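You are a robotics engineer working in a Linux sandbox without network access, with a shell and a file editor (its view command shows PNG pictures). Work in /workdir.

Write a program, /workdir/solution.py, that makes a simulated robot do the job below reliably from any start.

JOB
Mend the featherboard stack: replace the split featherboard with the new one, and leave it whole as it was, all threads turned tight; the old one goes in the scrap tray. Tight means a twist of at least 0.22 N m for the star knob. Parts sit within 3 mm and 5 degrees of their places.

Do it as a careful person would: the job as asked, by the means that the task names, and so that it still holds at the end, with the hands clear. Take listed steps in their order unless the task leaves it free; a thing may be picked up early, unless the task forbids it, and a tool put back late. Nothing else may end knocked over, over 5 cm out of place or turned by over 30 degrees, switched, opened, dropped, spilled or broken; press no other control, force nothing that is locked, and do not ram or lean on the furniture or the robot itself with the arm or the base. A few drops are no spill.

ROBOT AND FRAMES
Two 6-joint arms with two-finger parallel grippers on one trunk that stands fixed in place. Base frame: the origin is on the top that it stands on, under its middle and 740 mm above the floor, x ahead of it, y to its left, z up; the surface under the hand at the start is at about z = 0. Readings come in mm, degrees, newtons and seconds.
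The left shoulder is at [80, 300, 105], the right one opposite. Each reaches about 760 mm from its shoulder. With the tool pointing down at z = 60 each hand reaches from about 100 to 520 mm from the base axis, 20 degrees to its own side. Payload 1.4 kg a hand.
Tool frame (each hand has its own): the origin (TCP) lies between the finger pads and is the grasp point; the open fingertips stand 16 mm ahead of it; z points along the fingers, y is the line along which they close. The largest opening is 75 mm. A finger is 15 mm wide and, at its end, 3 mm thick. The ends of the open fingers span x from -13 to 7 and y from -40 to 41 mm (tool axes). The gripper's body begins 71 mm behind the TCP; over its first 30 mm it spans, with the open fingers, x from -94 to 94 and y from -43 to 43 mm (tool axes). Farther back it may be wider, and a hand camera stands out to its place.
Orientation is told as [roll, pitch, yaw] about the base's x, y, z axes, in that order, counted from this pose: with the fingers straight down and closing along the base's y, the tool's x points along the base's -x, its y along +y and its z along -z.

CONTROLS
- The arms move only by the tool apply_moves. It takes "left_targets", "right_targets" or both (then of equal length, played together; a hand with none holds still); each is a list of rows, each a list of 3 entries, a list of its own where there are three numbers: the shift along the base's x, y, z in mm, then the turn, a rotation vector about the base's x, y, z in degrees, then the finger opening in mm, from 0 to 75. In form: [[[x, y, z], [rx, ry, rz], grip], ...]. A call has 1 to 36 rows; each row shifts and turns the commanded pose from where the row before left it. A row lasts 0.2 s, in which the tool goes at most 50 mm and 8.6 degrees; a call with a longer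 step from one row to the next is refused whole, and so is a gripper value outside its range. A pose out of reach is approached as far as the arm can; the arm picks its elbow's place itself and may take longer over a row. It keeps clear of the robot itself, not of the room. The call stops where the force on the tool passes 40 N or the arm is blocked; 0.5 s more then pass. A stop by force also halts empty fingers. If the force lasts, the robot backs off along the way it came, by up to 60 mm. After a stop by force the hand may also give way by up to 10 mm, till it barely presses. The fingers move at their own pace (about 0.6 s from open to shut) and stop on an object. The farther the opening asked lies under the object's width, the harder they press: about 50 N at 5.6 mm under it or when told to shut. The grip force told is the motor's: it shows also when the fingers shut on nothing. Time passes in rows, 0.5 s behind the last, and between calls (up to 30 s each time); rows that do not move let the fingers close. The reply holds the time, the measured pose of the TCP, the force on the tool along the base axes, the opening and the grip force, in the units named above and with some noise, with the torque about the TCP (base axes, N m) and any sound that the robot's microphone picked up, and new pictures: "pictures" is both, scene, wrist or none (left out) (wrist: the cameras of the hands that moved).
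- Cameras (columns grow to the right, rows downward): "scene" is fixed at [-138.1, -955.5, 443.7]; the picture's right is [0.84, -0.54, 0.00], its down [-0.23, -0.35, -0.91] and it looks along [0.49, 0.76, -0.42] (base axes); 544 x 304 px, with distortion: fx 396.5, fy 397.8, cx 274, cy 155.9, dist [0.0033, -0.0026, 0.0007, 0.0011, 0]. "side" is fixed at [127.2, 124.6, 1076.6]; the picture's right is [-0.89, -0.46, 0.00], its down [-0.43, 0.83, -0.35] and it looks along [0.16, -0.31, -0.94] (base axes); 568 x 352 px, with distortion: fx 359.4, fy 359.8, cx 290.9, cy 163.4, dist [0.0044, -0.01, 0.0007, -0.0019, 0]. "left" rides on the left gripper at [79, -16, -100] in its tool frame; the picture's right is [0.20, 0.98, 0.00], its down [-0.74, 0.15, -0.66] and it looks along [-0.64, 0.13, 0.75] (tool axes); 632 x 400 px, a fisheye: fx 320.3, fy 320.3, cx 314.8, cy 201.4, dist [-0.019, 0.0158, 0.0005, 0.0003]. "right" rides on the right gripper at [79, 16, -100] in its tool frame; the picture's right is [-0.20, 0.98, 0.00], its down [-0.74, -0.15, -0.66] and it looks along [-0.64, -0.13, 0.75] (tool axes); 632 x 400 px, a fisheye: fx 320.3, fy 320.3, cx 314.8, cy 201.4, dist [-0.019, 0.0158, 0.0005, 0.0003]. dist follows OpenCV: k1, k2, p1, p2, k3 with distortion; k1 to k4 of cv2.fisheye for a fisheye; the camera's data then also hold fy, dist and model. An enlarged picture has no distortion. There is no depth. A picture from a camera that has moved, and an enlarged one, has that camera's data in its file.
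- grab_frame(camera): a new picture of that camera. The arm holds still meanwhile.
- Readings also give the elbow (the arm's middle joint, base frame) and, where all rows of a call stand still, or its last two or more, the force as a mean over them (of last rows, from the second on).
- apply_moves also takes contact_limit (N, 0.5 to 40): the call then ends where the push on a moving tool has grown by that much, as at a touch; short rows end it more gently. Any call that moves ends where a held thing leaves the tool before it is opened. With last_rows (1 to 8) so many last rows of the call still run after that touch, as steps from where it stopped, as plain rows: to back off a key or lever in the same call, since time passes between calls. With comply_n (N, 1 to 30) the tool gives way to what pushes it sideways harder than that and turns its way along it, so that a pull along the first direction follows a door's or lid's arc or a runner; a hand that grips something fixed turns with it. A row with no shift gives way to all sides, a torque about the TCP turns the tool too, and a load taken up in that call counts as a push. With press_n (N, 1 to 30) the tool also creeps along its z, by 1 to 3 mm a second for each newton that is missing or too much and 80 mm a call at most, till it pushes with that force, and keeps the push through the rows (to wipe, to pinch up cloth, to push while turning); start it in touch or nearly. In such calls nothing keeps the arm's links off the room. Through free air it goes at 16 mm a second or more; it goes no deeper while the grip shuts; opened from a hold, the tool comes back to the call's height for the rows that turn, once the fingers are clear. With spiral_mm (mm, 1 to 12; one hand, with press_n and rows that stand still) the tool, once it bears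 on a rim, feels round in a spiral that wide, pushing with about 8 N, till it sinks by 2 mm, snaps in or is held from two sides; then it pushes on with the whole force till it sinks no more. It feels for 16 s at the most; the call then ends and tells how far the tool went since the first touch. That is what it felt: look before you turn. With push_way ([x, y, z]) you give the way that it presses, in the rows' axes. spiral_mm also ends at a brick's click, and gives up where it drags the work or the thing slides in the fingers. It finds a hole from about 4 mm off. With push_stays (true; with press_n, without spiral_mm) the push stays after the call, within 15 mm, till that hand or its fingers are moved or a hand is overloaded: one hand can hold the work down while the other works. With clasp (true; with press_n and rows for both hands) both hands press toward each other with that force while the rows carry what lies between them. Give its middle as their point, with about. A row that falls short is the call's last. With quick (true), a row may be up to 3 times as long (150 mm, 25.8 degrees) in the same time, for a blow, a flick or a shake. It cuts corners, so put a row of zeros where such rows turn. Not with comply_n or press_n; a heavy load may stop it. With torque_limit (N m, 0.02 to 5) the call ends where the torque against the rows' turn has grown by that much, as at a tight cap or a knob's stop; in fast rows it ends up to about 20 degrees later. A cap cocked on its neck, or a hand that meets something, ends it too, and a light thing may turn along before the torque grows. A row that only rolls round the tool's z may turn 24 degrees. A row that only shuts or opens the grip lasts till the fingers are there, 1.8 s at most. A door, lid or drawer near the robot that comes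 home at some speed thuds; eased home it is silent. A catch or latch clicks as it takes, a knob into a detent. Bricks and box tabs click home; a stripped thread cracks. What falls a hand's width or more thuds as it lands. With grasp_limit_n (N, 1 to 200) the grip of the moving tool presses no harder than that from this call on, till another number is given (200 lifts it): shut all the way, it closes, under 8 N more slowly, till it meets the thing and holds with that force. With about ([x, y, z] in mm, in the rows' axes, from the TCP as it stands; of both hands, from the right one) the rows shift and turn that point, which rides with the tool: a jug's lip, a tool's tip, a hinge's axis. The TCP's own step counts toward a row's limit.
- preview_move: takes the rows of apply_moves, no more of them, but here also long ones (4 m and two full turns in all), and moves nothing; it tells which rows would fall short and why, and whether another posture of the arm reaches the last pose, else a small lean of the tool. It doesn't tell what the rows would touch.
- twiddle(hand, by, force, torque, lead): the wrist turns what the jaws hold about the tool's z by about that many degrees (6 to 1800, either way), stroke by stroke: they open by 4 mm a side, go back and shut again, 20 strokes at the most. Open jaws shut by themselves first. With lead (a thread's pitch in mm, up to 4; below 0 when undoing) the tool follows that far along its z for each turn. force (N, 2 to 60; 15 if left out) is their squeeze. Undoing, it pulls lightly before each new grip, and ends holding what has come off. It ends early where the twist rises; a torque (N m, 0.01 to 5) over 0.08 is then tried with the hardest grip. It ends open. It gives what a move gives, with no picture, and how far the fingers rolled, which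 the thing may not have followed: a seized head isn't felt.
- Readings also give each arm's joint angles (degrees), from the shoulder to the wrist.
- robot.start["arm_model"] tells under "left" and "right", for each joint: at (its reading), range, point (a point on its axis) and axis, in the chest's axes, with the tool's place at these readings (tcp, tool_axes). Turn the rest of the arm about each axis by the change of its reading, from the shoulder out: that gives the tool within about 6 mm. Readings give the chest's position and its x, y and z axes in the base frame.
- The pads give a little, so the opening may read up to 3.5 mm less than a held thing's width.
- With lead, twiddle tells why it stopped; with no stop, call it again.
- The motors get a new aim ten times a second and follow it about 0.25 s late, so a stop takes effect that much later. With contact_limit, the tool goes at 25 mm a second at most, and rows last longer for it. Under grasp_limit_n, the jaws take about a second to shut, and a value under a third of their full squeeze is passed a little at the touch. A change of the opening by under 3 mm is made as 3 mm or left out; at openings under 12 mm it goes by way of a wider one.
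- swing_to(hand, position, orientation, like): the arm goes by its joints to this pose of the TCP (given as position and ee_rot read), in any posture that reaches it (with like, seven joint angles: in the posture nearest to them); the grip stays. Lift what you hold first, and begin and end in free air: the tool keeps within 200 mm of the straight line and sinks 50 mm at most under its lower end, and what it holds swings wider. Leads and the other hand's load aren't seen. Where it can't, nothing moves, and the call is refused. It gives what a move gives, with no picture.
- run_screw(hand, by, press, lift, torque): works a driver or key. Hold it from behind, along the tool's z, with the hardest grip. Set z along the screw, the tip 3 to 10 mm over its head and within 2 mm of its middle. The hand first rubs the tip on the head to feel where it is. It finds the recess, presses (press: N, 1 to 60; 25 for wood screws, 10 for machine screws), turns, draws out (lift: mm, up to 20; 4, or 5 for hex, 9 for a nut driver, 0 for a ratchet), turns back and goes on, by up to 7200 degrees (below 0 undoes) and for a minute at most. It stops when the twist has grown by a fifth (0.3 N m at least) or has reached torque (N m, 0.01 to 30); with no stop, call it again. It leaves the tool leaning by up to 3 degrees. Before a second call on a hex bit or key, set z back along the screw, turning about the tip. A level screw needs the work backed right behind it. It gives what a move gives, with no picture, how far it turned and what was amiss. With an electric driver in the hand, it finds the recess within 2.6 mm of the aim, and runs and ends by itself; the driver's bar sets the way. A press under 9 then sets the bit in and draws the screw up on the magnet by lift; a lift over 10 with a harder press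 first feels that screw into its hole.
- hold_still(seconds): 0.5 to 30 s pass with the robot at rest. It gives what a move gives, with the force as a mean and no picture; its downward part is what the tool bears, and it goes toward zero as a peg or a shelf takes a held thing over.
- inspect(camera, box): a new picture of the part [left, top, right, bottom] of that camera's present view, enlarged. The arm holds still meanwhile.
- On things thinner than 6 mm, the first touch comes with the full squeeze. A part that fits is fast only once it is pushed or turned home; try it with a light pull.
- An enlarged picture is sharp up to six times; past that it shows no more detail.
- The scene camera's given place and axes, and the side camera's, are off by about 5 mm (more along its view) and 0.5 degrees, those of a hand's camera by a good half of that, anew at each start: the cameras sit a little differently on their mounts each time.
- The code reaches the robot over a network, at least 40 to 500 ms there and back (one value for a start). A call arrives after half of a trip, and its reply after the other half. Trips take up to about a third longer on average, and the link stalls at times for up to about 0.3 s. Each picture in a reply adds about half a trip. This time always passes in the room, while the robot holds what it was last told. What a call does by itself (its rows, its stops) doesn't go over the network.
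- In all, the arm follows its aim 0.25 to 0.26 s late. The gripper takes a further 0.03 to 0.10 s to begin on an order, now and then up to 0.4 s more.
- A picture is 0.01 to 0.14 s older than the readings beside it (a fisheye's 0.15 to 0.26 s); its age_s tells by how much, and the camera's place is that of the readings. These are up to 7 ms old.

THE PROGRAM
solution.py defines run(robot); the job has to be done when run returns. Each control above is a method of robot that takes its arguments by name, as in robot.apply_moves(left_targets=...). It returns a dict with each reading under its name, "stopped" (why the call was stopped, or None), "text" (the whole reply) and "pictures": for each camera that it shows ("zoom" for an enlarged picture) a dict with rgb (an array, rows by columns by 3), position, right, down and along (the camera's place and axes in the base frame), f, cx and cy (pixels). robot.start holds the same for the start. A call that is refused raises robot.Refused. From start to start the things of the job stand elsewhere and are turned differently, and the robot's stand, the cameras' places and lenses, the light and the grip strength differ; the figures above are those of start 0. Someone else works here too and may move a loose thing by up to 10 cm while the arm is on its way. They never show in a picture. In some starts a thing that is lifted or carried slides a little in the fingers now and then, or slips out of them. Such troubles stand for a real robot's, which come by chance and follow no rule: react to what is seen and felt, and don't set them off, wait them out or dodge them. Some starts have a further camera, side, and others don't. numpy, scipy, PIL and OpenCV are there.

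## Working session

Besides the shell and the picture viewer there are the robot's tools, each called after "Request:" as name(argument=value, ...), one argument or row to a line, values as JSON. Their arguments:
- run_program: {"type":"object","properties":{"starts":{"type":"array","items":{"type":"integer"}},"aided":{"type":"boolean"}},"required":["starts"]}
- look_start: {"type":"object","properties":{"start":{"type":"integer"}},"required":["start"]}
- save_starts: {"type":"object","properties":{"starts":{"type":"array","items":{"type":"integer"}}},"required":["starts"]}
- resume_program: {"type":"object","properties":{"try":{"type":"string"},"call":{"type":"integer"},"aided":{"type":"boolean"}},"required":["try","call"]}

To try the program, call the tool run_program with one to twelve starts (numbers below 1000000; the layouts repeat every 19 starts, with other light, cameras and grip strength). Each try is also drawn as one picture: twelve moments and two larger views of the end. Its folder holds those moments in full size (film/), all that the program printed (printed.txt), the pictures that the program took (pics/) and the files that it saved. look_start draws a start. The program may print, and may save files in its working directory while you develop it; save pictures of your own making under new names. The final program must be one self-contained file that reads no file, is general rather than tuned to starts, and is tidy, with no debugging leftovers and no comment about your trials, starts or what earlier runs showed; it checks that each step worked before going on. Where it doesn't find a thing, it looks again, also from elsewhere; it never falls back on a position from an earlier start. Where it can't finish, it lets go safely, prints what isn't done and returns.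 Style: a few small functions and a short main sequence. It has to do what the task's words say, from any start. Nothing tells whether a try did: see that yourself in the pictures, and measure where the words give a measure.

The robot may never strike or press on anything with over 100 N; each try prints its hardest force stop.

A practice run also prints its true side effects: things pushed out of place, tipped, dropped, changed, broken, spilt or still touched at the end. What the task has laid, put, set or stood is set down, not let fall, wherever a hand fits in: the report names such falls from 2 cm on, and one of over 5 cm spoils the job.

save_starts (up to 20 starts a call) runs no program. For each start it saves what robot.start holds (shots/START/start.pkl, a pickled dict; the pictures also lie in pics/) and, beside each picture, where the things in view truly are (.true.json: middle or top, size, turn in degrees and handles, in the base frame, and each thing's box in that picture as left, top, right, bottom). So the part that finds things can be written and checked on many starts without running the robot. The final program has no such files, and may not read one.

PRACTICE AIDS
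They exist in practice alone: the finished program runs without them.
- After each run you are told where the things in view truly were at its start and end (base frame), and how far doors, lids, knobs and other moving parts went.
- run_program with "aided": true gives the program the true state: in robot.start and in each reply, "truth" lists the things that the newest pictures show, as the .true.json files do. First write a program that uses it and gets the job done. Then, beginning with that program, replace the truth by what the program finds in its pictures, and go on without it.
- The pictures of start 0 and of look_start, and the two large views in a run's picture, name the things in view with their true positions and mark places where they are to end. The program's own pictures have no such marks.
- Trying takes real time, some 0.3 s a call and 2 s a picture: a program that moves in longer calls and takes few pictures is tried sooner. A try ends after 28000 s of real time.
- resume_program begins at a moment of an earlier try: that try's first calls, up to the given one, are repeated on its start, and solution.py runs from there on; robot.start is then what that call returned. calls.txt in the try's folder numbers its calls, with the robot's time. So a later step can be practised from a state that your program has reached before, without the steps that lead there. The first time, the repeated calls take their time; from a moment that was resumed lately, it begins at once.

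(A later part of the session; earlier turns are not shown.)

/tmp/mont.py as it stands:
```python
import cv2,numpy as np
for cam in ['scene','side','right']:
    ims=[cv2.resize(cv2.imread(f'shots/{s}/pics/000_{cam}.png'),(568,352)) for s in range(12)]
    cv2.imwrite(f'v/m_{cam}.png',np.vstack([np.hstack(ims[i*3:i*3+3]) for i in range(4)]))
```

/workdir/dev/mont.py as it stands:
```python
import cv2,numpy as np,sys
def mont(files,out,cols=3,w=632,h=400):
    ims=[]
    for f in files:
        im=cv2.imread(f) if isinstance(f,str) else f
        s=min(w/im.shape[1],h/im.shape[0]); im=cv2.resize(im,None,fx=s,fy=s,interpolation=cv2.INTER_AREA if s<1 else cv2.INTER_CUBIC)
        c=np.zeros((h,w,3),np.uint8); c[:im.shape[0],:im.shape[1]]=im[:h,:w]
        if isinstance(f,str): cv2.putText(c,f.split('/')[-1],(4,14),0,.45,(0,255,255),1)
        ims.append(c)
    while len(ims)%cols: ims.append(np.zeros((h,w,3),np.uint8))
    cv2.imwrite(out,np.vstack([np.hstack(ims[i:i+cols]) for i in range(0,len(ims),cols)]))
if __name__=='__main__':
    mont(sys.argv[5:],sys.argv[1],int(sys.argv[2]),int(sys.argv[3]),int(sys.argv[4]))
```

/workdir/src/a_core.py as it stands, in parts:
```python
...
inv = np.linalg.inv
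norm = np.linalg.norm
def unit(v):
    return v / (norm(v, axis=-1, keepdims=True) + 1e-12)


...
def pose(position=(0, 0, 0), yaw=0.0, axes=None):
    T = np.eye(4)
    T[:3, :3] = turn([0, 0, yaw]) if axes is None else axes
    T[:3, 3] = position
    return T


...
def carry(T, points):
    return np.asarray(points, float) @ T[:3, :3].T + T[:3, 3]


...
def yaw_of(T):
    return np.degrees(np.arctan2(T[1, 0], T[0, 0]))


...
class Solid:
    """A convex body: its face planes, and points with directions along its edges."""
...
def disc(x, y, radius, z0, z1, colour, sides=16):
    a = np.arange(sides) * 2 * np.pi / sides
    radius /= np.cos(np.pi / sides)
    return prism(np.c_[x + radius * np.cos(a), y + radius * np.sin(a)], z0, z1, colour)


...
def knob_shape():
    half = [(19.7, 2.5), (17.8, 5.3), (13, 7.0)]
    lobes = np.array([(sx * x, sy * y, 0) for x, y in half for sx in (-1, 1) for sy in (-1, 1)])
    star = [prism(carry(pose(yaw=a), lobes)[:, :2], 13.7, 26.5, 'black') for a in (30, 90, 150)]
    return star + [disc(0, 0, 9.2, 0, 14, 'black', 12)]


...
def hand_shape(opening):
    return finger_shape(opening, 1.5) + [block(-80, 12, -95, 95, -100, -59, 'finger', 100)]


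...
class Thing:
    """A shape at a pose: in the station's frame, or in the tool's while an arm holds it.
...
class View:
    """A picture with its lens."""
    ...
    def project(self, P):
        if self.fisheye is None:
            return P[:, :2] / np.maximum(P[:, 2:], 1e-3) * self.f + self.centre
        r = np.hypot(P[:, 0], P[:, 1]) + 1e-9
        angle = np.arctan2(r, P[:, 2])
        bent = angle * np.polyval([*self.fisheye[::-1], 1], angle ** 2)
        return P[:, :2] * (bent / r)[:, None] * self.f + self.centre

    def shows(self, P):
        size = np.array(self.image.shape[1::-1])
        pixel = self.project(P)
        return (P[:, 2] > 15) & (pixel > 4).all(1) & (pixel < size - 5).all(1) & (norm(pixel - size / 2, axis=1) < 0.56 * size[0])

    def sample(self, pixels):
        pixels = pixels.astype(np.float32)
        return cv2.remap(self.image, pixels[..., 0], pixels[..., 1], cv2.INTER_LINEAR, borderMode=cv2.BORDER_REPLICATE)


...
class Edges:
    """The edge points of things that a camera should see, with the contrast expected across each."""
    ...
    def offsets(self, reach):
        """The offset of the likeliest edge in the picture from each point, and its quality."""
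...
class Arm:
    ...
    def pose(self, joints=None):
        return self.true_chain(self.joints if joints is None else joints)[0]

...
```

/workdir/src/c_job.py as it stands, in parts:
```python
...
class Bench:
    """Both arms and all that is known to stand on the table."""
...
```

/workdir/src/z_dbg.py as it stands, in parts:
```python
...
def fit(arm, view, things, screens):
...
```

Request:
run_program(
  starts=[0,6,9],
)

```text
start 0: the program ran to its end; ended at 141 s after 81 calls; force stops 0; side effects: none; picture: runs/009_start0/film.png
truly, at the start (base frame, mm): new featherboard middle [327.0, -47.0, 7.0], turned -3.0 degrees; spacer block middle [350.0, -250.0, 29.0], turned -90.0 degrees; red featherboard middle [359.0, -250.0, 45.0], turned -90.0 degrees; clamp bar middle [350.0, -250.0, 56.0], turned -90.0 degrees; star knob middle [350.0, -210.0, 73.0], turned -90.0 degrees; star knob middle [350.0, -290.0, 73.0], turned -90.0 degrees; split featherboard middle [359.0, -250.0, 13.0], turned -90.0 degrees; scrap tray top [345.0, -540.0, 4.0], turned -90.0 degrees; scrap tray middle [345.0, -540.0, 16.0], turned -90.0 degrees; leaflet middle [706.0, -225.0, 133.0], turned -88.0 degrees
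truly, at the end (base frame, mm): new featherboard middle [327.0, -47.0, 7.0], turned -3.0 degrees; spacer block middle [350.0, -250.0, 29.0], turned -90.0 degrees; red featherboard middle [359.0, -250.0, 45.0], turned -90.0 degrees; clamp bar middle [350.0, -250.0, 56.0], turned -90.0 degrees; star knob middle [350.0, -210.0, 73.0], turned -90.0 degrees; star knob middle [350.0, -290.0, 73.0], turned -90.0 degrees; split featherboard middle [359.0, -250.0, 13.0], turned -90.0 degrees; scrap tray top [345.0, -540.0, 4.0], turned -90.0 degrees; scrap tray middle [345.0, -540.0, 16.0], turned -90.0 degrees; leaflet middle [706.0, -225.0, 133.0], turned -88.0 degrees
25 0 [2.8 0.  2.9] [2.8 0.  2.9] [2.7 0.  2.9] [2.7 0.  2.8] [0.2, 0.3, -0.3]
25 0 [-0.7  0.   2.1] [-0.7 -0.1  2.2] [-0.7 -0.1  2.2] [-0.7 -0.1  2.2] [-0.5, -0.3, 0.5]
25 0 [ 1.6 -0.3  1. ] [ 1.4 -0.5  1.2] [ 1.4 -0.5  1.2] [ 1.4 -0.5  1.2] [0.2, -0.8, 0.3]
25 0 [0.5 1.  0.5] [0.6 1.  0.6] [0.6 1.  0.6] [0.6 1.  0.6] [-0.6, -0.5, 0.0]
25 1 [ 1.9 -1.1  1.4] [ 1.8 -1.1  1.4] [ 1.8 -1.1  1.4] [ 1.8 -1.1  1.3] [0.2, -0.3, -0.1]
25 1 [-0.5 -0.3 -0.7] [-0.4 -0.3 -0.7] [-0.4 -0.3 -0.7] [-0.4 -0.3 -0.7] [-1.7, 0.2, 0.1]
25 1 [1.8 0.4 1.1] [1.8 0.4 1.1] [1.8 0.4 1.1] [1.8 0.4 1. ] [0.0, 0.1, -1.1]
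25 1 [-0.5  1.4  1.1] [-0.5  1.4  1.1] [-0.5  1.4  1.1] [-0.5  1.4  1.1] [-0.5, -0.4, 0.2]
12 0 [ 0.3 -1.1  2.9] [ 0.2 -1.   2.8] [ 0.2 -1.   2.8] [ 0.2 -1.   2.8] [0.3, -0.1, 0.1]
12 0 [-1.4  0.2  1.2] [-1.4  0.2  1.2] [-1.4  0.2  1.2] [-1.3  0.2  1.2] [0.1, -0.8, 0.5]
12 0 [ 0.6 -0.2  2. ] [ 0.6 -0.2  2. ] [ 0.5 -0.2  1.9] [ 0.5 -0.2  1.9] [0.6, -0.5, 0.6]
12 0 [ 0.1  1.2 -1.1] [-0.   1.1 -1.1] [ 0.1  1.1 -1.1] [ 0.1  1.1 -1. ] [-0.3, 0.1, -0.4]
25 2 [ 0.9 -0.1  2.3] [ 0.9 -0.1  2.3] [ 0.9 -0.1  2.3] [ 0.9 -0.1  2.3] [-0.1, 0.7, 0.8]
25 2 [-1.1  0.4  1. ] [-1.1  0.4  1. ] [-1.1  0.4  1. ] [-1.1  0.4  1. ] [-0.7, -0.3, -0.6]
25 2 [0.6 0.2 0.3] [0.6 0.2 0.3] [0.6 0.2 0.3] [0.6 0.2 0.2] [0.5, 0.9, 0.5]
25 2 [-0.8 -0.5  0.6] [-0.8 -0.5  0.6] [-0.7 -0.5  0.6] [-0.7 -0.5  0.6] [0.2, -0.5, -0.5]
6 0 [-0.2  0.1  2.7] [-0.2  0.1  2.7] [-0.2  0.1  2.7] [-0.3  0.1  2.6] [-0.6, -0.2, 0.3]
6 0 [-1.4 -0.9  0.2] [-1.4 -0.8  0.2] [-1.3 -0.8  0.2] [-1.3 -0.8  0.2] [0.5, -0.1, -0.5]
6 0 [ 3.5  0.7 -0.4] [ 3.4  0.7 -0.4] [ 3.4  0.5 -0.4] [ 3.3  0.5 -0.4] [0.2, -0.2, -0.2]
6 0 [-0.9  0.9  0.2] [-0.8  0.9  0.2] [-0.8  0.9  0.2] [-0.8  0.9  0.2] [0.0, -0.8, 0.0]

start 6: the program ran to its end; ended at 164 s after 81 calls; force stops 0; side effects: none; picture: runs/009_start6/film.png
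truly, at the start (base frame, mm): new featherboard middle [291.0, -17.0, 7.0], turned -26.0 degrees; spacer block middle [350.0, -200.0, 29.0], turned -90.0 degrees; red featherboard middle [359.0, -200.0, 45.0], turned -90.0 degrees; clamp bar middle [350.0, -200.0, 56.0], turned -90.0 degrees; star knob middle [350.0, -160.0, 73.0], turned -90.0 degrees; star knob middle [350.0, -240.0, 73.0], turned -90.0 degrees; split featherboard middle [359.0, -200.0, 13.0], turned -90.0 degrees; scrap tray top [345.0, -490.0, 4.0], turned -90.0 degrees; scrap tray middle [345.0, -490.0, 16.0], turned -90.0 degrees; leaflet middle [664.0, -188.0, 133.0], turned -94.0 degrees
truly, at the end (base frame, mm): new featherboard middle [291.0, -17.0, 7.0], turned -26.0 degrees; spacer block middle [350.0, -200.0, 29.0], turned -90.0 degrees; red featherboard middle [359.0, -200.0, 45.0], turned -90.0 degrees; clamp bar middle [350.0, -200.0, 56.0], turned -90.0 degrees; star knob middle [350.0, -160.0, 73.0], turned -90.0 degrees; star knob middle [350.0, -240.0, 73.0], turned -90.0 degrees; split featherboard middle [359.0, -200.0, 13.0], turned -90.0 degrees; scrap tray top [345.0, -490.0, 4.0], turned -90.0 degrees; scrap tray middle [345.0, -490.0, 16.0], turned -90.0 degrees; leaflet middle [664.0, -188.0, 133.0], turned -94.0 degrees
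25 0 [-0.6 -0.3  1. ] [-0.6 -0.3  0.9] [-0.6 -0.3  0.9] [-0.6 -0.3  0.9] [0.2, 0.3, 0.1]
25 0 [-3.2 -2.  -0.7] [-3.2 -1.8 -0.7] [-3.2 -1.7 -0.7] [-3.2 -1.7 -0.7] [-1.0, -0.3, 0.1]
25 0 [ 0.6  0.2 -0.1] [ 0.6  0.2 -0.1] [ 0.6  0.2 -0.1] [ 0.6  0.2 -0.1] [0.3, -0.1, 0.8]
25 0 [-2.6 -4.3  0.2] [-2.6 -4.3  0.2] [-2.5 -4.2  0.2] [-2.5 -4.2  0.2] [-0.6, -0.4, -0.2]
25 1 [-0.  -0.1  1.9] [-0.1 -0.1  1.8] [-0.1 -0.1  1.8] [-0.1 -0.1  1.8] [0.6, 0.0, 0.5]
25 1 [-1.9 -2.3 -1.1] [-1.8 -2.3 -1.1] [-1.8 -2.2 -1.1] [-1.8 -2.2 -1. ] [-0.9, -0.2, -0.5]
25 1 [ 0.2 -1.1 -0.4] [ 0.2 -1.1 -0.5] [ 0.2 -1.1 -0.5] [ 0.1 -1.1 -0.5] [0.3, 0.3, 0.3]
25 1 [-3.1 -0.9 -0.9] [-3.1 -0.9 -0.8] [-3.  -0.9 -0.8] [-3.  -0.9 -0.8] [-0.1, -0.9, -0.6]
12 0 [-1.2 -1.   0.7] [-1.3 -1.   0.7] [-1.3 -1.   0.6] [-1.3 -1.   0.6] [-0.2, -0.3, -0.1]
12 0 [-2.3 -1.6 -0.6] [-2.3 -1.6 -0.6] [-2.3 -1.6 -0.5] [-2.3 -1.6 -0.5] [-1.0, -0.4, -0.1]
12 0 [ 1.2  0.5 -0. ] [ 1.2  0.5 -0. ] [ 1.2  0.5 -0. ] [ 1.2  0.4 -0.1] [0.2, 0.4, 0.2]
12 0 [-3.  -2.  -0.6] [-3.  -2.  -0.6] [-3.  -2.  -0.6] [-2.9 -2.  -0.5] [-1.0, -0.8, 0.0]
25 2 [-0.9 -0.6  0.5] [-0.9 -0.6  0.5] [-0.9 -0.6  0.4] [-0.9 -0.6  0.4] [0.9, 0.9, 0.4]
25 2 [-3.5 -1.3 -0.3] [-3.4 -1.3 -0.3] [-3.4 -1.3 -0.2] [-3.4 -1.3 -0.2] [0.2, -0.1, 0.0]
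25 2 [ 1.1 -0.2  0.3] [ 1.1 -0.2  0.2] [ 1.  -0.3  0.2] [ 1.  -0.3  0.2] [-0.4, -0.1, 0.8]
25 2 [-3.2 -0.9 -0.4] [-3.2 -0.9 -0.3] [-3.1 -0.9 -0.3] [-3.1 -0.9 -0.3] [-0.1, -1.0, 0.4]
6 0 [0.5 1.3 0.8] [0.4 1.3 0.7] [0.4 1.3 0.7] [0.4 1.3 0.7] [0.1, -0.4, 0.6]
6 0 [-3.1 -0.5 -0.5] [-3.  -0.5 -0.5] [-3.  -0.5 -0.4] [-3.  -0.5 -0.4] [0.1, 0.3, 0.2]
6 0 [1.2 2.  0.1] [1.2 2.  0.1] [1.2 2.  0.1] [1.1 2.  0.1] [0.2, 0.3, 1.5]
6 0 [-3.5 -1.6  0. ] [-3.5 -1.6  0. ] [-3.4 -1.6  0. ] [-3.4 -1.6  0. ] [0.5, 0.1, 0.5]

start 9: the program ran to its end; ended at 137 s after 81 calls; force stops 0; side effects: none; picture: runs/009_start9/film.png
truly, at the start (base frame, mm): new featherboard middle [278.0, -64.0, 7.0], turned 84.0 degrees; spacer block middle [350.0, -250.0, 29.0], turned -90.0 degrees; red featherboard middle [359.0, -250.0, 45.0], turned -90.0 degrees; clamp bar middle [350.0, -250.0, 56.0], turned -90.0 degrees; star knob middle [350.0, -210.0, 73.0], turned -90.0 degrees; star knob middle [350.0, -290.0, 73.0], turned -90.0 degrees; split featherboard middle [359.0, -250.0, 13.0], turned -90.0 degrees; scrap tray top [345.0, -540.0, 4.0], turned -90.0 degrees; scrap tray middle [345.0, -540.0, 16.0], turned -90.0 degrees; leaflet middle [678.0, -240.0, 133.0], turned -103.0 degrees
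truly, at the end (base frame, mm): new featherboard middle [278.0, -64.0, 7.0], turned 84.0 degrees; spacer block middle [350.0, -250.0, 29.0], turned -90.0 degrees; red featherboard middle [359.0, -250.0, 45.0], turned -90.0 degrees; clamp bar middle [350.0, -250.0, 56.0], turned -90.0 degrees; star knob middle [350.0, -210.0, 73.0], turned -90.0 degrees; star knob middle [350.0, -290.0, 73.0], turned -90.0 degrees; split featherboard middle [359.0, -250.0, 13.0], turned -90.0 degrees; scrap tray top [345.0, -540.0, 4.0], turned -90.0 degrees; scrap tray middle [345.0, -540.0, 16.0], turned -90.0 degrees; leaflet middle [678.0, -240.0, 133.0], turned -103.0 degrees
25 0 [-0.   0.7  1.8] [-0.   0.7  1.7] [-0.   0.7  1.7] [0.  0.7 1.7] [-0.2, 0.3, 1.1]
25 0 [1.9 0.4 0.4] [1.9 0.4 0.4] [1.9 0.4 0.4] [1.9 0.4 0.4] [-0.6, 0.0, -0.9]
25 0 [ 0.8 -0.7  1.5] [ 0.8 -0.7  1.5] [ 0.8 -0.7  1.5] [ 0.8 -0.7  1.4] [0.7, 0.1, 0.2]
25 0 [-1.  -0.7 -2. ] [-1.  -0.4 -2. ] [-1.  -0.4 -2. ] [-1.  -0.4 -2. ] [-0.1, -0.4, -0.5]
25 1 [-0.3 -0.3  2. ] [-0.3 -0.3  2. ] [-0.3 -0.3  1.9] [-0.3 -0.3  1.9] [0.7, -0.5, 0.3]
25 1 [-1.7  0.2  0.4] [-1.7  0.2  0.4] [-1.7  0.2  0.4] [-1.6  0.3  0.4] [-0.3, -0.4, -0.4]
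25 1 [ 1.5  0.4 -0.4] [ 1.5  0.4 -0.4] [ 1.5  0.4 -0.4] [ 1.5  0.4 -0.4] [0.2, 0.2, -0.1]
25 1 [-0.9  0.3  0.4] [-0.9  0.4  0.4] [-0.9  0.4  0.4] [-0.9  0.4  0.5] [-1.2, -0.7, -0.8]
12 0 [0.1 0.5 1.4] [-0.   0.5  1.4] [-0.   0.5  1.4] [-0.   0.5  1.4] [0.2, -0.9, 0.3]
12 0 [-1.4  1.1 -0.2] [-1.4  1.1 -0.1] [-1.4  1.2 -0.1] [-1.3  1.2 -0.1] [-0.6, 0.1, -1.0]
12 0 [0.1 0.7 1.7] [0.1 0.7 1.7] [-0.   0.7  1.7] [-0.   0.7  1.7] [0.3, 0.0, 0.1]
12 0 [-0.2  1.3 -0.1] [-0.2  1.3 -0.1] [-0.2  1.3 -0. ] [-0.2  1.3 -0. ] [-0.8, -0.8, 0.4]
25 2 [-0.1 -0.5  2.1] [-0.1 -0.5  2.1] [-0.1 -0.5  2.1] [-0.1 -0.5  2. ] [-1.3, -0.3, -0.3]
25 2 [-0.6  1.7  0.6] [-0.6  1.7  0.6] [-0.6  1.7  0.6] [-0.6  1.8  0.7] [-0.2, 0.1, -0.1]
25 2 [2.  0.4 0.5] [1.9 0.4 0.5] [1.9 0.4 0.5] [1.9 0.4 0.5] [0.5, 0.0, 0.7]
25 2 [-0.5  1.1 -0.2] [-0.5  1.2 -0.2] [-0.5  1.2 -0.2] [-0.5  1.2 -0.1] [-0.2, -0.8, 0.5]
6 0 [2.1 1.  1.7] [2.1 1.  1.7] [2.1 1.  1.7] [2.1 1.  1.7] [0.4, 0.1, 0.0]
6 0 [-0.2  0.8  0.3] [-0.1  0.8  0.3] [-0.1  0.8  0.3] [-0.1  0.8  0.4] [0.5, -1.0, -0.1]
6 0 [3.  1.9 1.8] [3.  1.9 1.7] [3.  1.9 1.7] [3.  1.9 1.7] [0.3, -0.3, 0.0]
6 0 [-1.7  1.5  0.6] [-1.6  1.5  0.6] [-1.6  1.5  0.6] [-1.6  1.6  0.6] [-1.4, 0.5, 0.3]
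```

View /workdir/v/a.png

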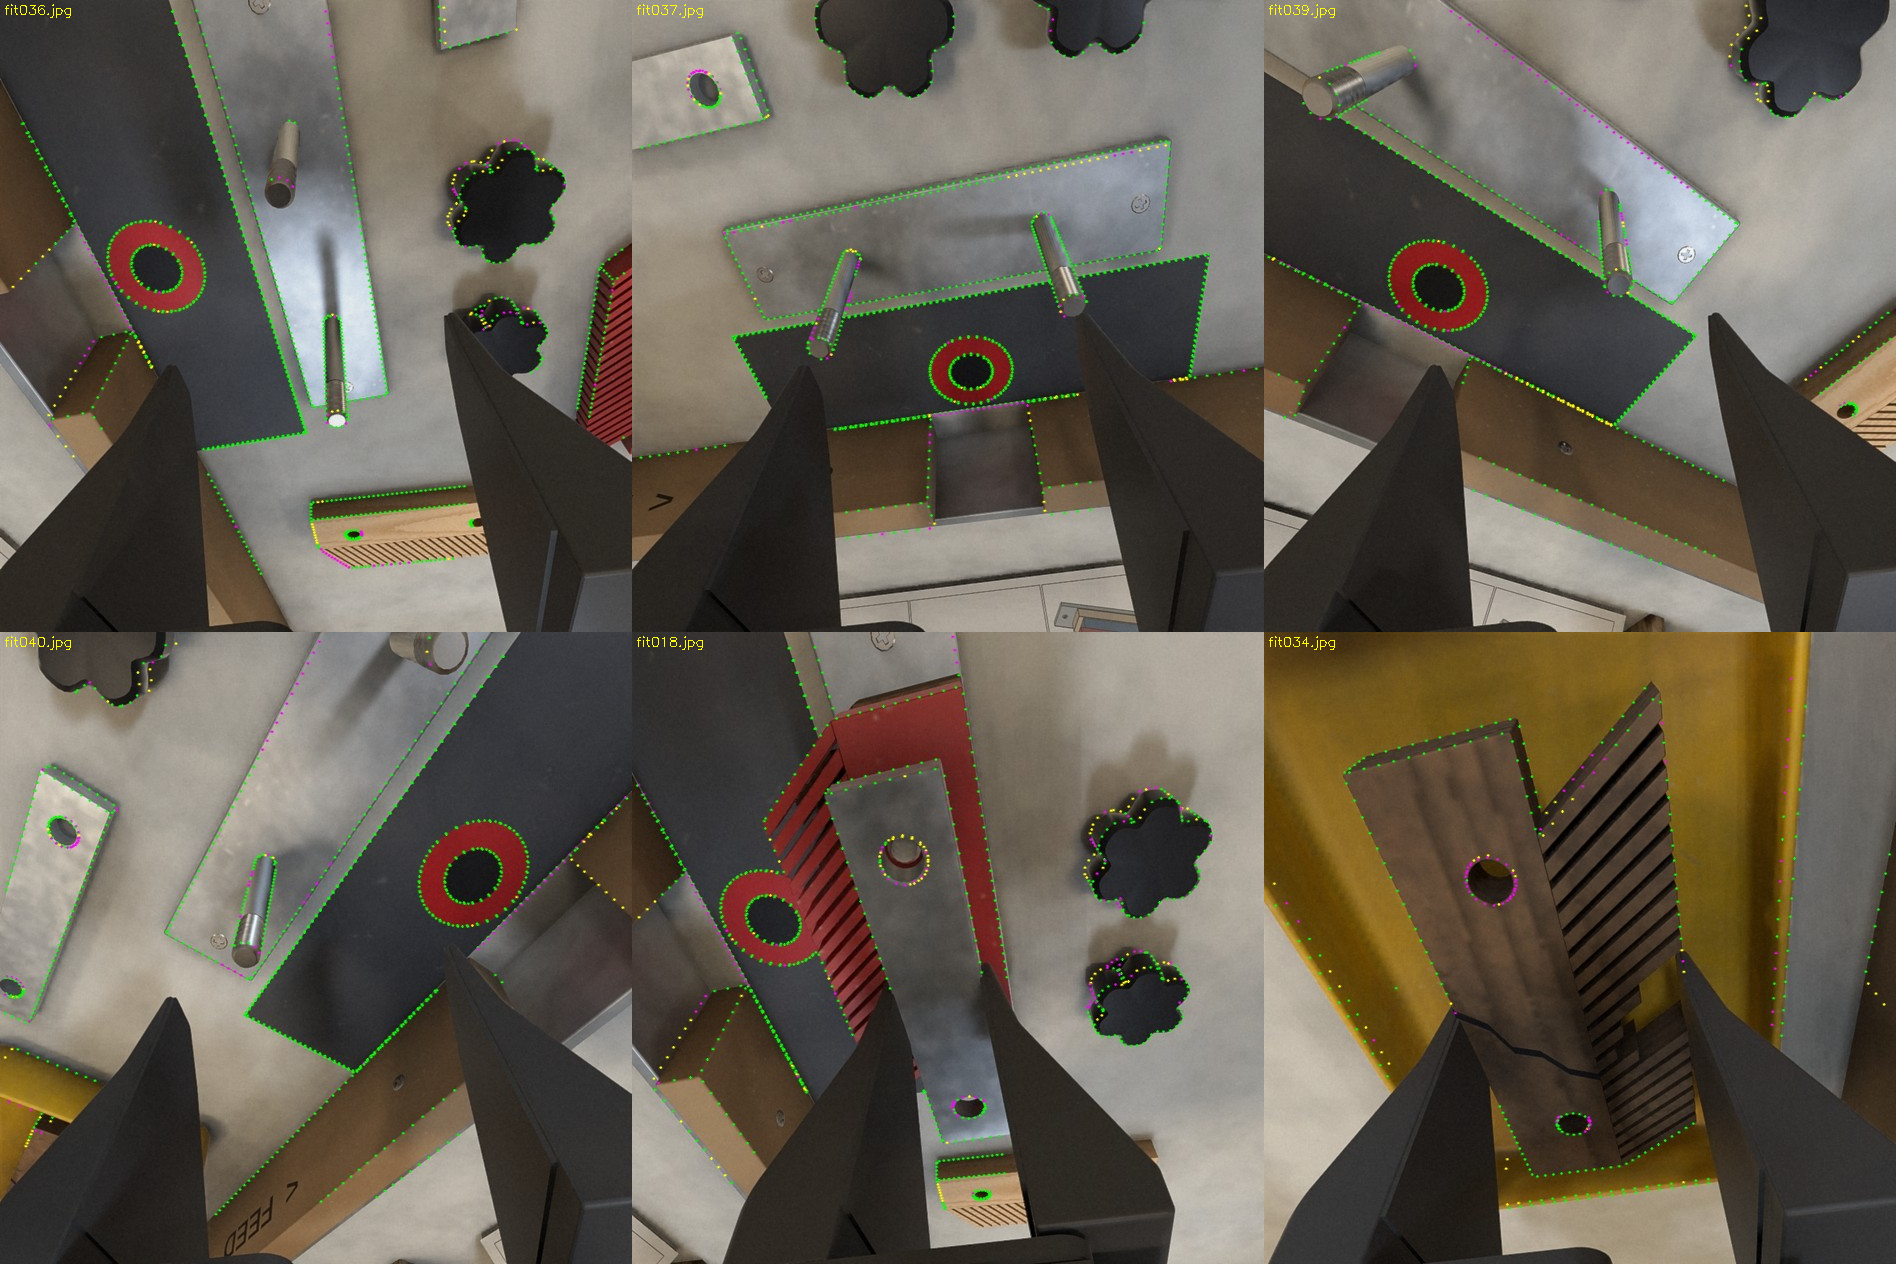

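```bash
cd /workdir; cat > dev/lg.py <<'E'
import pickle,sys,numpy as np
exec(open('/workdir/src/a_core.py').read()); exec(open('/workdir/src/c_job.py').read())
np.set_printoptions(suppress=True,linewidth=200,precision=2)
class R: pass
def load(run):
    L=pickle.load(open(f'/workdir/runs/{run}/log.pkl','rb'))
    pics={}
    for e in L:
        if e[0]!='fit':
            for p in e[2].get('pictures',{}).values():
                if 'call' in p: pics[p['call']]=p
    F={}
    for e in L:
        if e[0]=='fit':
            f=e[1]; f['view']=View(pics[f['pic']]); f['poses']={}
            hand=f['camera']@inv(f['mount'])
            for (n,T,s,h),P in zip(f['things'],f['post']): f['poses'][n]=(hand@P if h else P,h)
            F[f['n']]=f
    return L,F
def grad(view,cam,P,way):
    C=inv(cam); p=carry(C,P); ok=view.shows(p)
    px=view.project(p); al=unit(view.project(p+0.1*way@C[:3,:3].T)-px); ac=al[:,::-1]*(-1,1)
    s=view.sample(px[:,None]+np.array([-.8,.8])[:,None]*ac[:,None])
    return np.minimum(norm((s[:,1]-s[:,0])/(s.sum(1)+30),axis=1),.25)*ok
def circle(c,r,n=48):
    a=np.arange(n)*2*np.pi/n
    return np.array(c)+r*np.c_[np.cos(a),np.sin(a),0*a], np.c_[-np.sin(a),np.cos(a),0*a]
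E
cat > dev/m1.py <<'E'
exec(open('/workdir/dev/lg.py').read())
L,F=load('008_start0')
zs=np.arange(76,86,.5); rs=np.arange(3.4,4.7,.2)
for y in (-40,40):
    S=np.array([[sum(grad(F[n]['view'],F[n]['camera'],*circle((0,y,z),r)).mean() for n in (16,21,26,31,32,36,37,38,39,40)) for r in rs] for z in zs])
    i,j=np.unravel_index(S.argmax(),S.shape); print('stud',y,zs[i],rs[j],S.max(1).round(2))
rs=np.arange(4,5.6,.1)
for name,top,ns in (('clamp bar',8,(18,19,20)),('red featherboard',14,(23,24,25)),('spacer',18,(28,29,30)),('split featherboard',14,(33,34,35))):
    S=np.zeros(len(rs))
    for n in ns:
        T=F[n]['poses'][name][0]
        for y in (-40,40):
            S+=[max(grad(F[n]['view'],F[n]['camera'],*circle(carry(T,(dx,y+dy,top)),r)).mean() for dx in np.arange(-.6,.7,.2) for dy in np.arange(-.6,.7,.2)) for r in rs]
    print(name,rs[S.argmax()].round(1),S.round(2))
E
python3 dev/m1.py; python3 dev/mont.py v/a.png 3 632 632 runs/008_start0/fit0{09,10,11,23,28,33}.jpg
```

```text
stud -40 76.0 3.4 [0.81 0.75 0.64 0.55 0.48 0.46 0.42 0.41 0.4  0.4  0.34 0.32 0.29 0.28 0.26 0.25 0.23 0.22 0.22 0.21]
stud 40 76.0 3.4 [0.89 0.7  0.63 0.62 0.53 0.46 0.43 0.38 0.39 0.38 0.36 0.34 0.34 0.34 0.34 0.32 0.3  0.3  0.3  0.28]
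clamp bar 4.7 [0.86 0.9  0.97 1.03 1.05 1.11 1.16 1.18 1.17 1.09 1.   0.9  0.8  0.69 0.61 0.56]
red featherboard 4.7 [0.86 0.92 1.01 1.12 1.21 1.28 1.32 1.38 1.38 1.27 1.1  0.91 0.8  0.73 0.66 0.6 ]
spacer 4.7 [0.92 1.   1.11 1.17 1.23 1.29 1.4  1.44 1.43 1.35 1.14 0.98 0.83 0.73 0.66 0.6 ]
split featherboard 4.7 [0.82 0.87 0.91 0.97 1.03 1.24 1.3  1.31 1.29 1.17 0.95 0.77 0.7  0.65 0.61 0.58]
```

View /workdir/v/a.png

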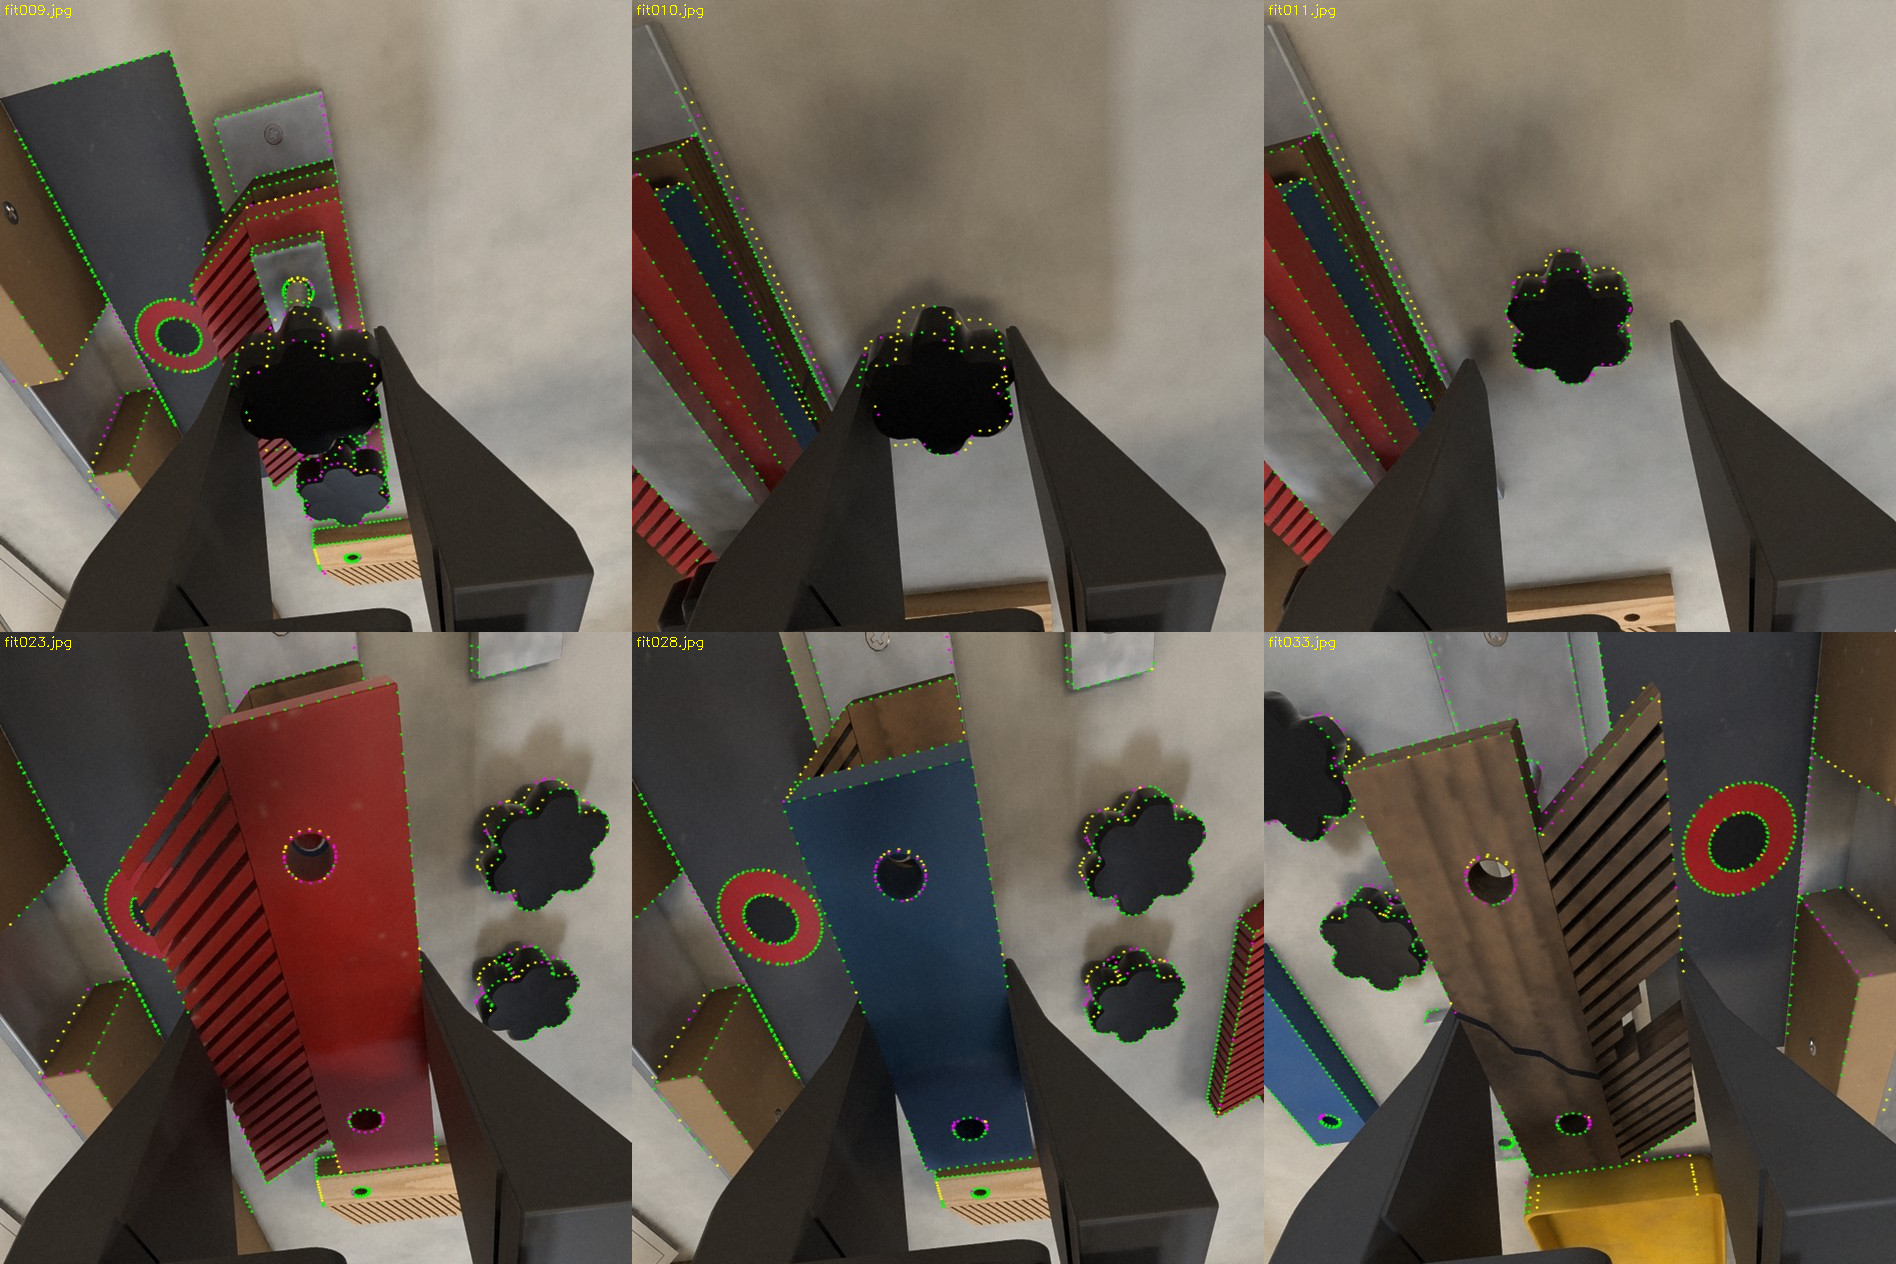

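```bash
cd /workdir; cat > dev/m2.py <<'E'
exec(open('/workdir/dev/lg.py').read())
from mont import mont
L,F=load('008_start0')
zs=np.arange(72,78,.5); rs=np.arange(2.8,4.7,.2)
for y in (-40,40):
    S=np.array([[sum(grad(F[n]['view'],F[n]['camera'],*circle((0,y,z),r)).mean() for n in (16,21,26,31,32,36,37,38,39,40)) for r in rs] for z in zs])
    i,j=np.unravel_index(S.argmax(),S.shape); print('stud',y,zs[i],rs[j],S.max(1).round(2),S[i].round(2))
def crop(n,P,half):
    f=F[n]; c=f['view'].project(carry(inv(f['camera']),[P]))[0]
    im=cv2.getRectSubPix(f['view'].image[...,::-1].copy(),(2*half,2*half),tuple(c))
    return (255*(im/255).clip(0,1)**.6).astype(np.uint8)
ims=[crop(n,carry(F[n]['poses'][k][0],(0,0,15)),h) for n,k,h in((36,'star knob 1',75),(23,'star knob 2',65),(5,'star knob 1',80),(5,'star knob 2',80),(8,'star knob 1',90),(11,'star knob 1',80))]
ims+=[crop(39,(0,-40,68),60),crop(37,(0,40,68),50)]
mont(ims,'v/a.png',4,470,470)
E
cd dev; sed -i "s|'v/a.png'|'/workdir/v/a.png'|" m2.py; python3 m2.py
```

```text
stud -40 75.0 3.0 [1.08 1.14 1.19 1.24 1.21 1.15 1.47 1.4  1.02 0.77 0.64 0.55] [1.1  1.47 1.25 1.02 0.9  0.72 0.62 0.57 0.5  0.43]
stud 40 75.0 3.2 [0.99 1.06 1.11 1.18 1.12 1.31 1.44 1.32 1.07 0.84 0.68 0.62] [1.16 1.38 1.44 1.27 0.97 0.83 0.72 0.64 0.59 0.53]
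```

View /workdir/v/a.png

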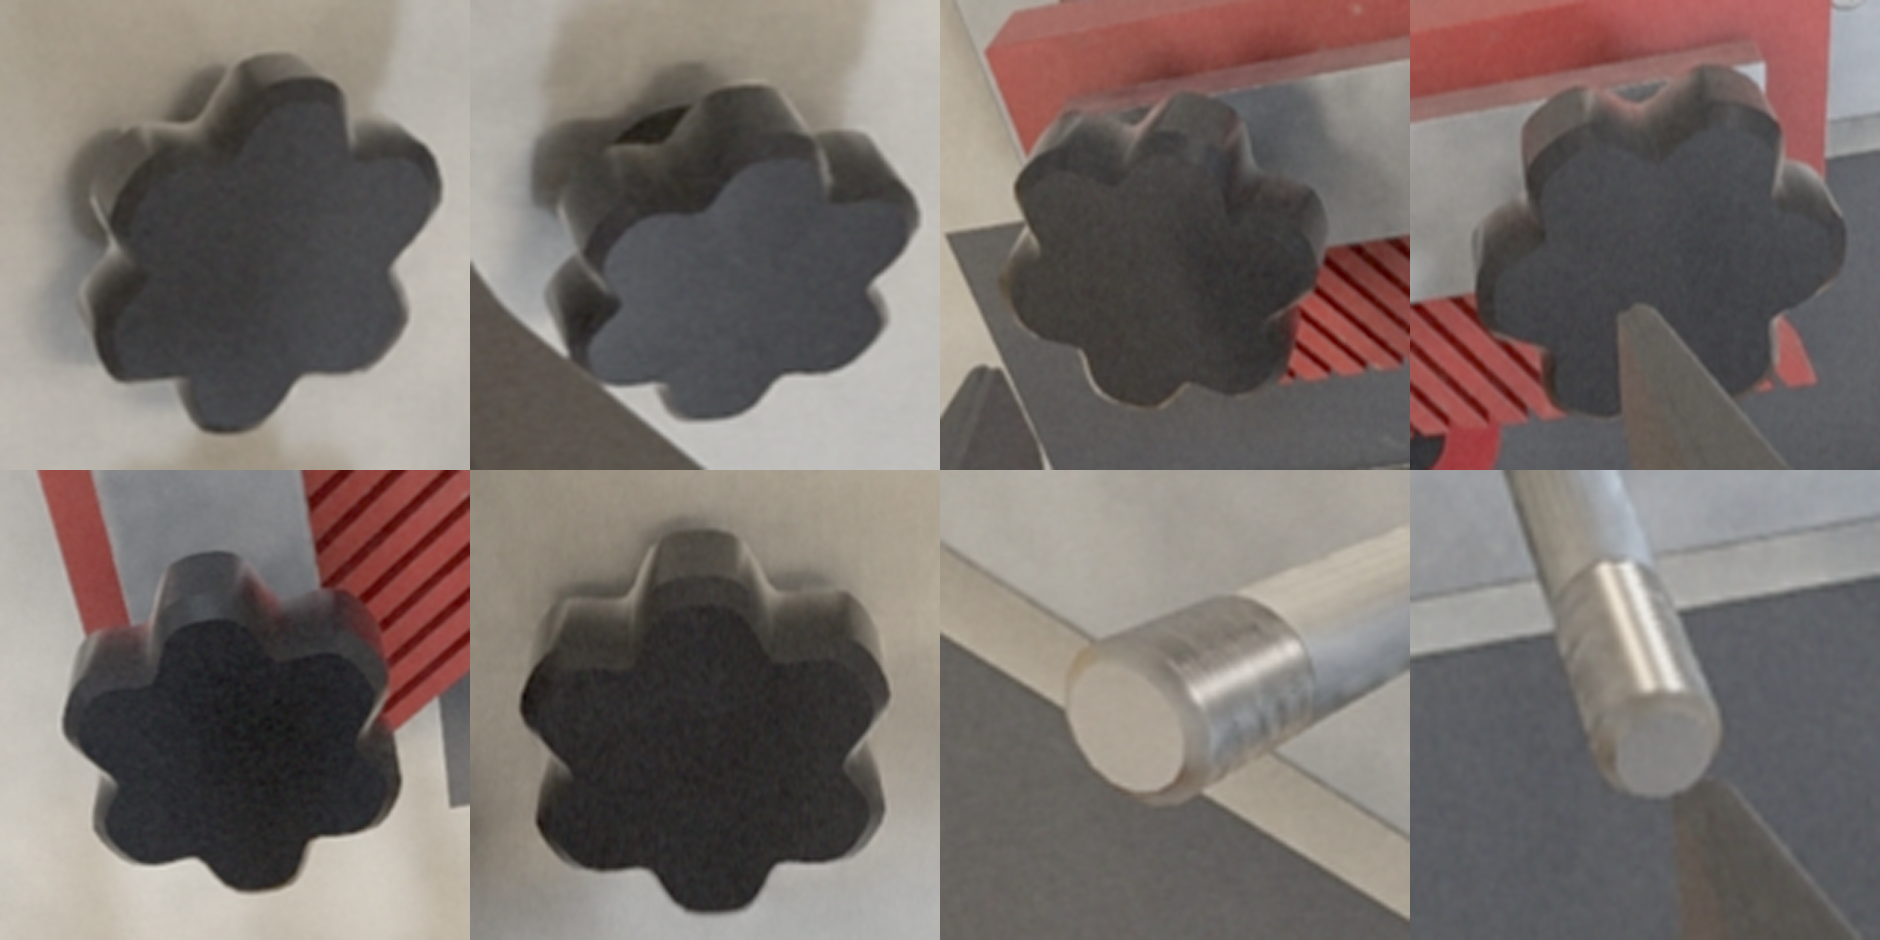

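```bash
cd /workdir/dev; cat > m3.py <<'E'
exec(open('/workdir/dev/lg.py').read())
from scipy.optimize import minimize
L,F=load('008_start0'); L5,F5=load('005_start0')
class Cam:
    def __init__(s,c): s.c=c; s.error=np.zeros(9); s.doubt=np.eye(9)*1e-8
    def camera(s): return s.c
    def motions(s,p): return np.zeros((6,9))
def shape(p):
    x1,y1,x2,y2,x3,y3,rv,s,zc,zb,sb,zt=p
    half=np.array([(x1,y1),(x2,y2),(x3,y3),(rv*.866,rv*.5)])
    ring=np.array([(sx*x,sy*y) for x,y in half for sx in(-1,1) for sy in(-1,1)])
    lobes=[(*(k*q),z) for q in ring for k,z in((sb,zb),(1,zb+1.5),(1,zc),(s,zt))]
    return [Solid(carry(pose(yaw=a),lobes),'black') for a in(30,90,150)]+[disc(0,0,9.2,0,16,'black',12)]
b=type('B',(),{})
r=R(); r.start=L[0][2]; B=Bench(r); by={t.name:t for t in B.things}
cases=[]
for FF,ns in((F,(4,5,6,7,8,12,11,16,17,18,21,23,26,28,36,37,38,15)),(F5,(9,10,12,14,16))):
  for n in ns:
    f=FF[n]
    for name,(T,h) in f['poses'].items():
        if not h and ('knob' in name or name in('k0','k1')):
            seated=T[2,3]>50
            if seated: T=pose((0,40*np.sign(T[1,3]),60),yaw_of(T))
            scr=[Thing('h',hand_shape(f['width']),f['camera']@inv(f['mount']))]
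            for m,(U,hh) in f['poses'].items():
                if m!=name and m in by and (m in('red featherboard','clamp bar') and seated or hh): scr.append(Thing(m,by[m].solids,U))
            if FF is F5: scr+=[Thing('r',B.red.solids,B.red.seat),Thing('b',B.bar.solids,B.bar.seat)]
            t=Thing(name,knob_shape(),T,np.array([.3,.3,0,0,0,3]) if seated else np.array([2,2,0,0,0,4]))
            e=Edges(f['view'],f['camera'],[t],scr)
            if (~e.crease).sum()>45: cases.append((f,t,scr))
print(len(cases))
def cost(p):
    S=shape(p); c=[]
    for f,t,scr in cases:
        t.solids=S; e=Edges(f['view'],f['camera'],[t],scr); o,q=e.offsets(4); m=~e.crease
        c.append((q*np.exp(-o**2/2/1.1**2))[m].mean())
    return -np.mean(c)
p=np.array([19.6,1.9,18.3,4.7,15.8,6.6,15.,.92,25,13.7,.95,27])
for it in range(3):
    S=shape(p)
    for f,t,scr in cases: t.solids=S; fit(Cam(f['camera']),f['view'],[t],scr)
    print(np.mean([t.match for _,t,_ in cases]),cost(p),flush=True)
    step=np.array([.3,.4,.3,.3,.4,.3,.4,.015,.6,.6,.02,.3])/(1+it*.5); c0=cost(p)
    for rep in range(2):
      for k in range(len(p)):
        for sg in(1,-1):
            moved=False
            while True:
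                q=p.copy(); q[k]+=sg*step[k]; c=cost(q)
                if c<c0-1e-4: p,c0,moved=q,c,True
                else: break
            if moved: break
    print(p.round(3).tolist(),c0,flush=True)
print([round(t.match,2) for _,t,_ in cases])
E
time python3 m3.py; cd ..; python3 dev/mont.py v/a.png 3 632 632 runs/008_start0/fit0{35,38,04}.jpg
```

```text
32
0.6243966761822769 -0.42089880922055806
[19.9, 2.3, 18.6, 4.4, 15.4, 6.3, 15.0, 0.92, 25.0, 13.1, 0.79, 27.0] -0.5245236449882493
0.7956139969644441 -0.5746858337775218
[19.9, 2.3, 18.4, 4.4, 14.867, 6.3, 15.0, 0.92, 25.0, 13.1, 0.79, 27.0] -0.578354128922572
0.8119445586091357 -0.5839079502375948
[19.9, 2.3, 18.4, 4.4, 14.867, 6.3, 15.0, 0.92, 25.0, 13.1, 0.79, 27.0] -0.5839079502375948
[np.float64(0.85), np.float64(0.79), np.float64(0.77), np.float64(0.81), np.float64(0.84), np.float64(0.72), np.float64(0.92), np.float64(0.92), np.float64(0.76), np.float64(0.86), np.float64(0.75), np.float64(0.89), np.float64(0.78), np.float64(0.89), np.float64(0.82), np.float64(0.94), np.float64(0.78), np.float64(0.77), np.float64(0.9), np.float64(0.77), np.float64(0.82), np.float64(0.94), np.float64(0.8), np.float64(0.91), np.float64(0.69), np.float64(0.77), np.float64(0.71), np.float64(0.83), np.float64(0.67), np.float64(0.71), np.float64(0.76), np.float64(0.84)]
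real	0m32.845s
user	0m36.072s
sys	0m0.430s
```

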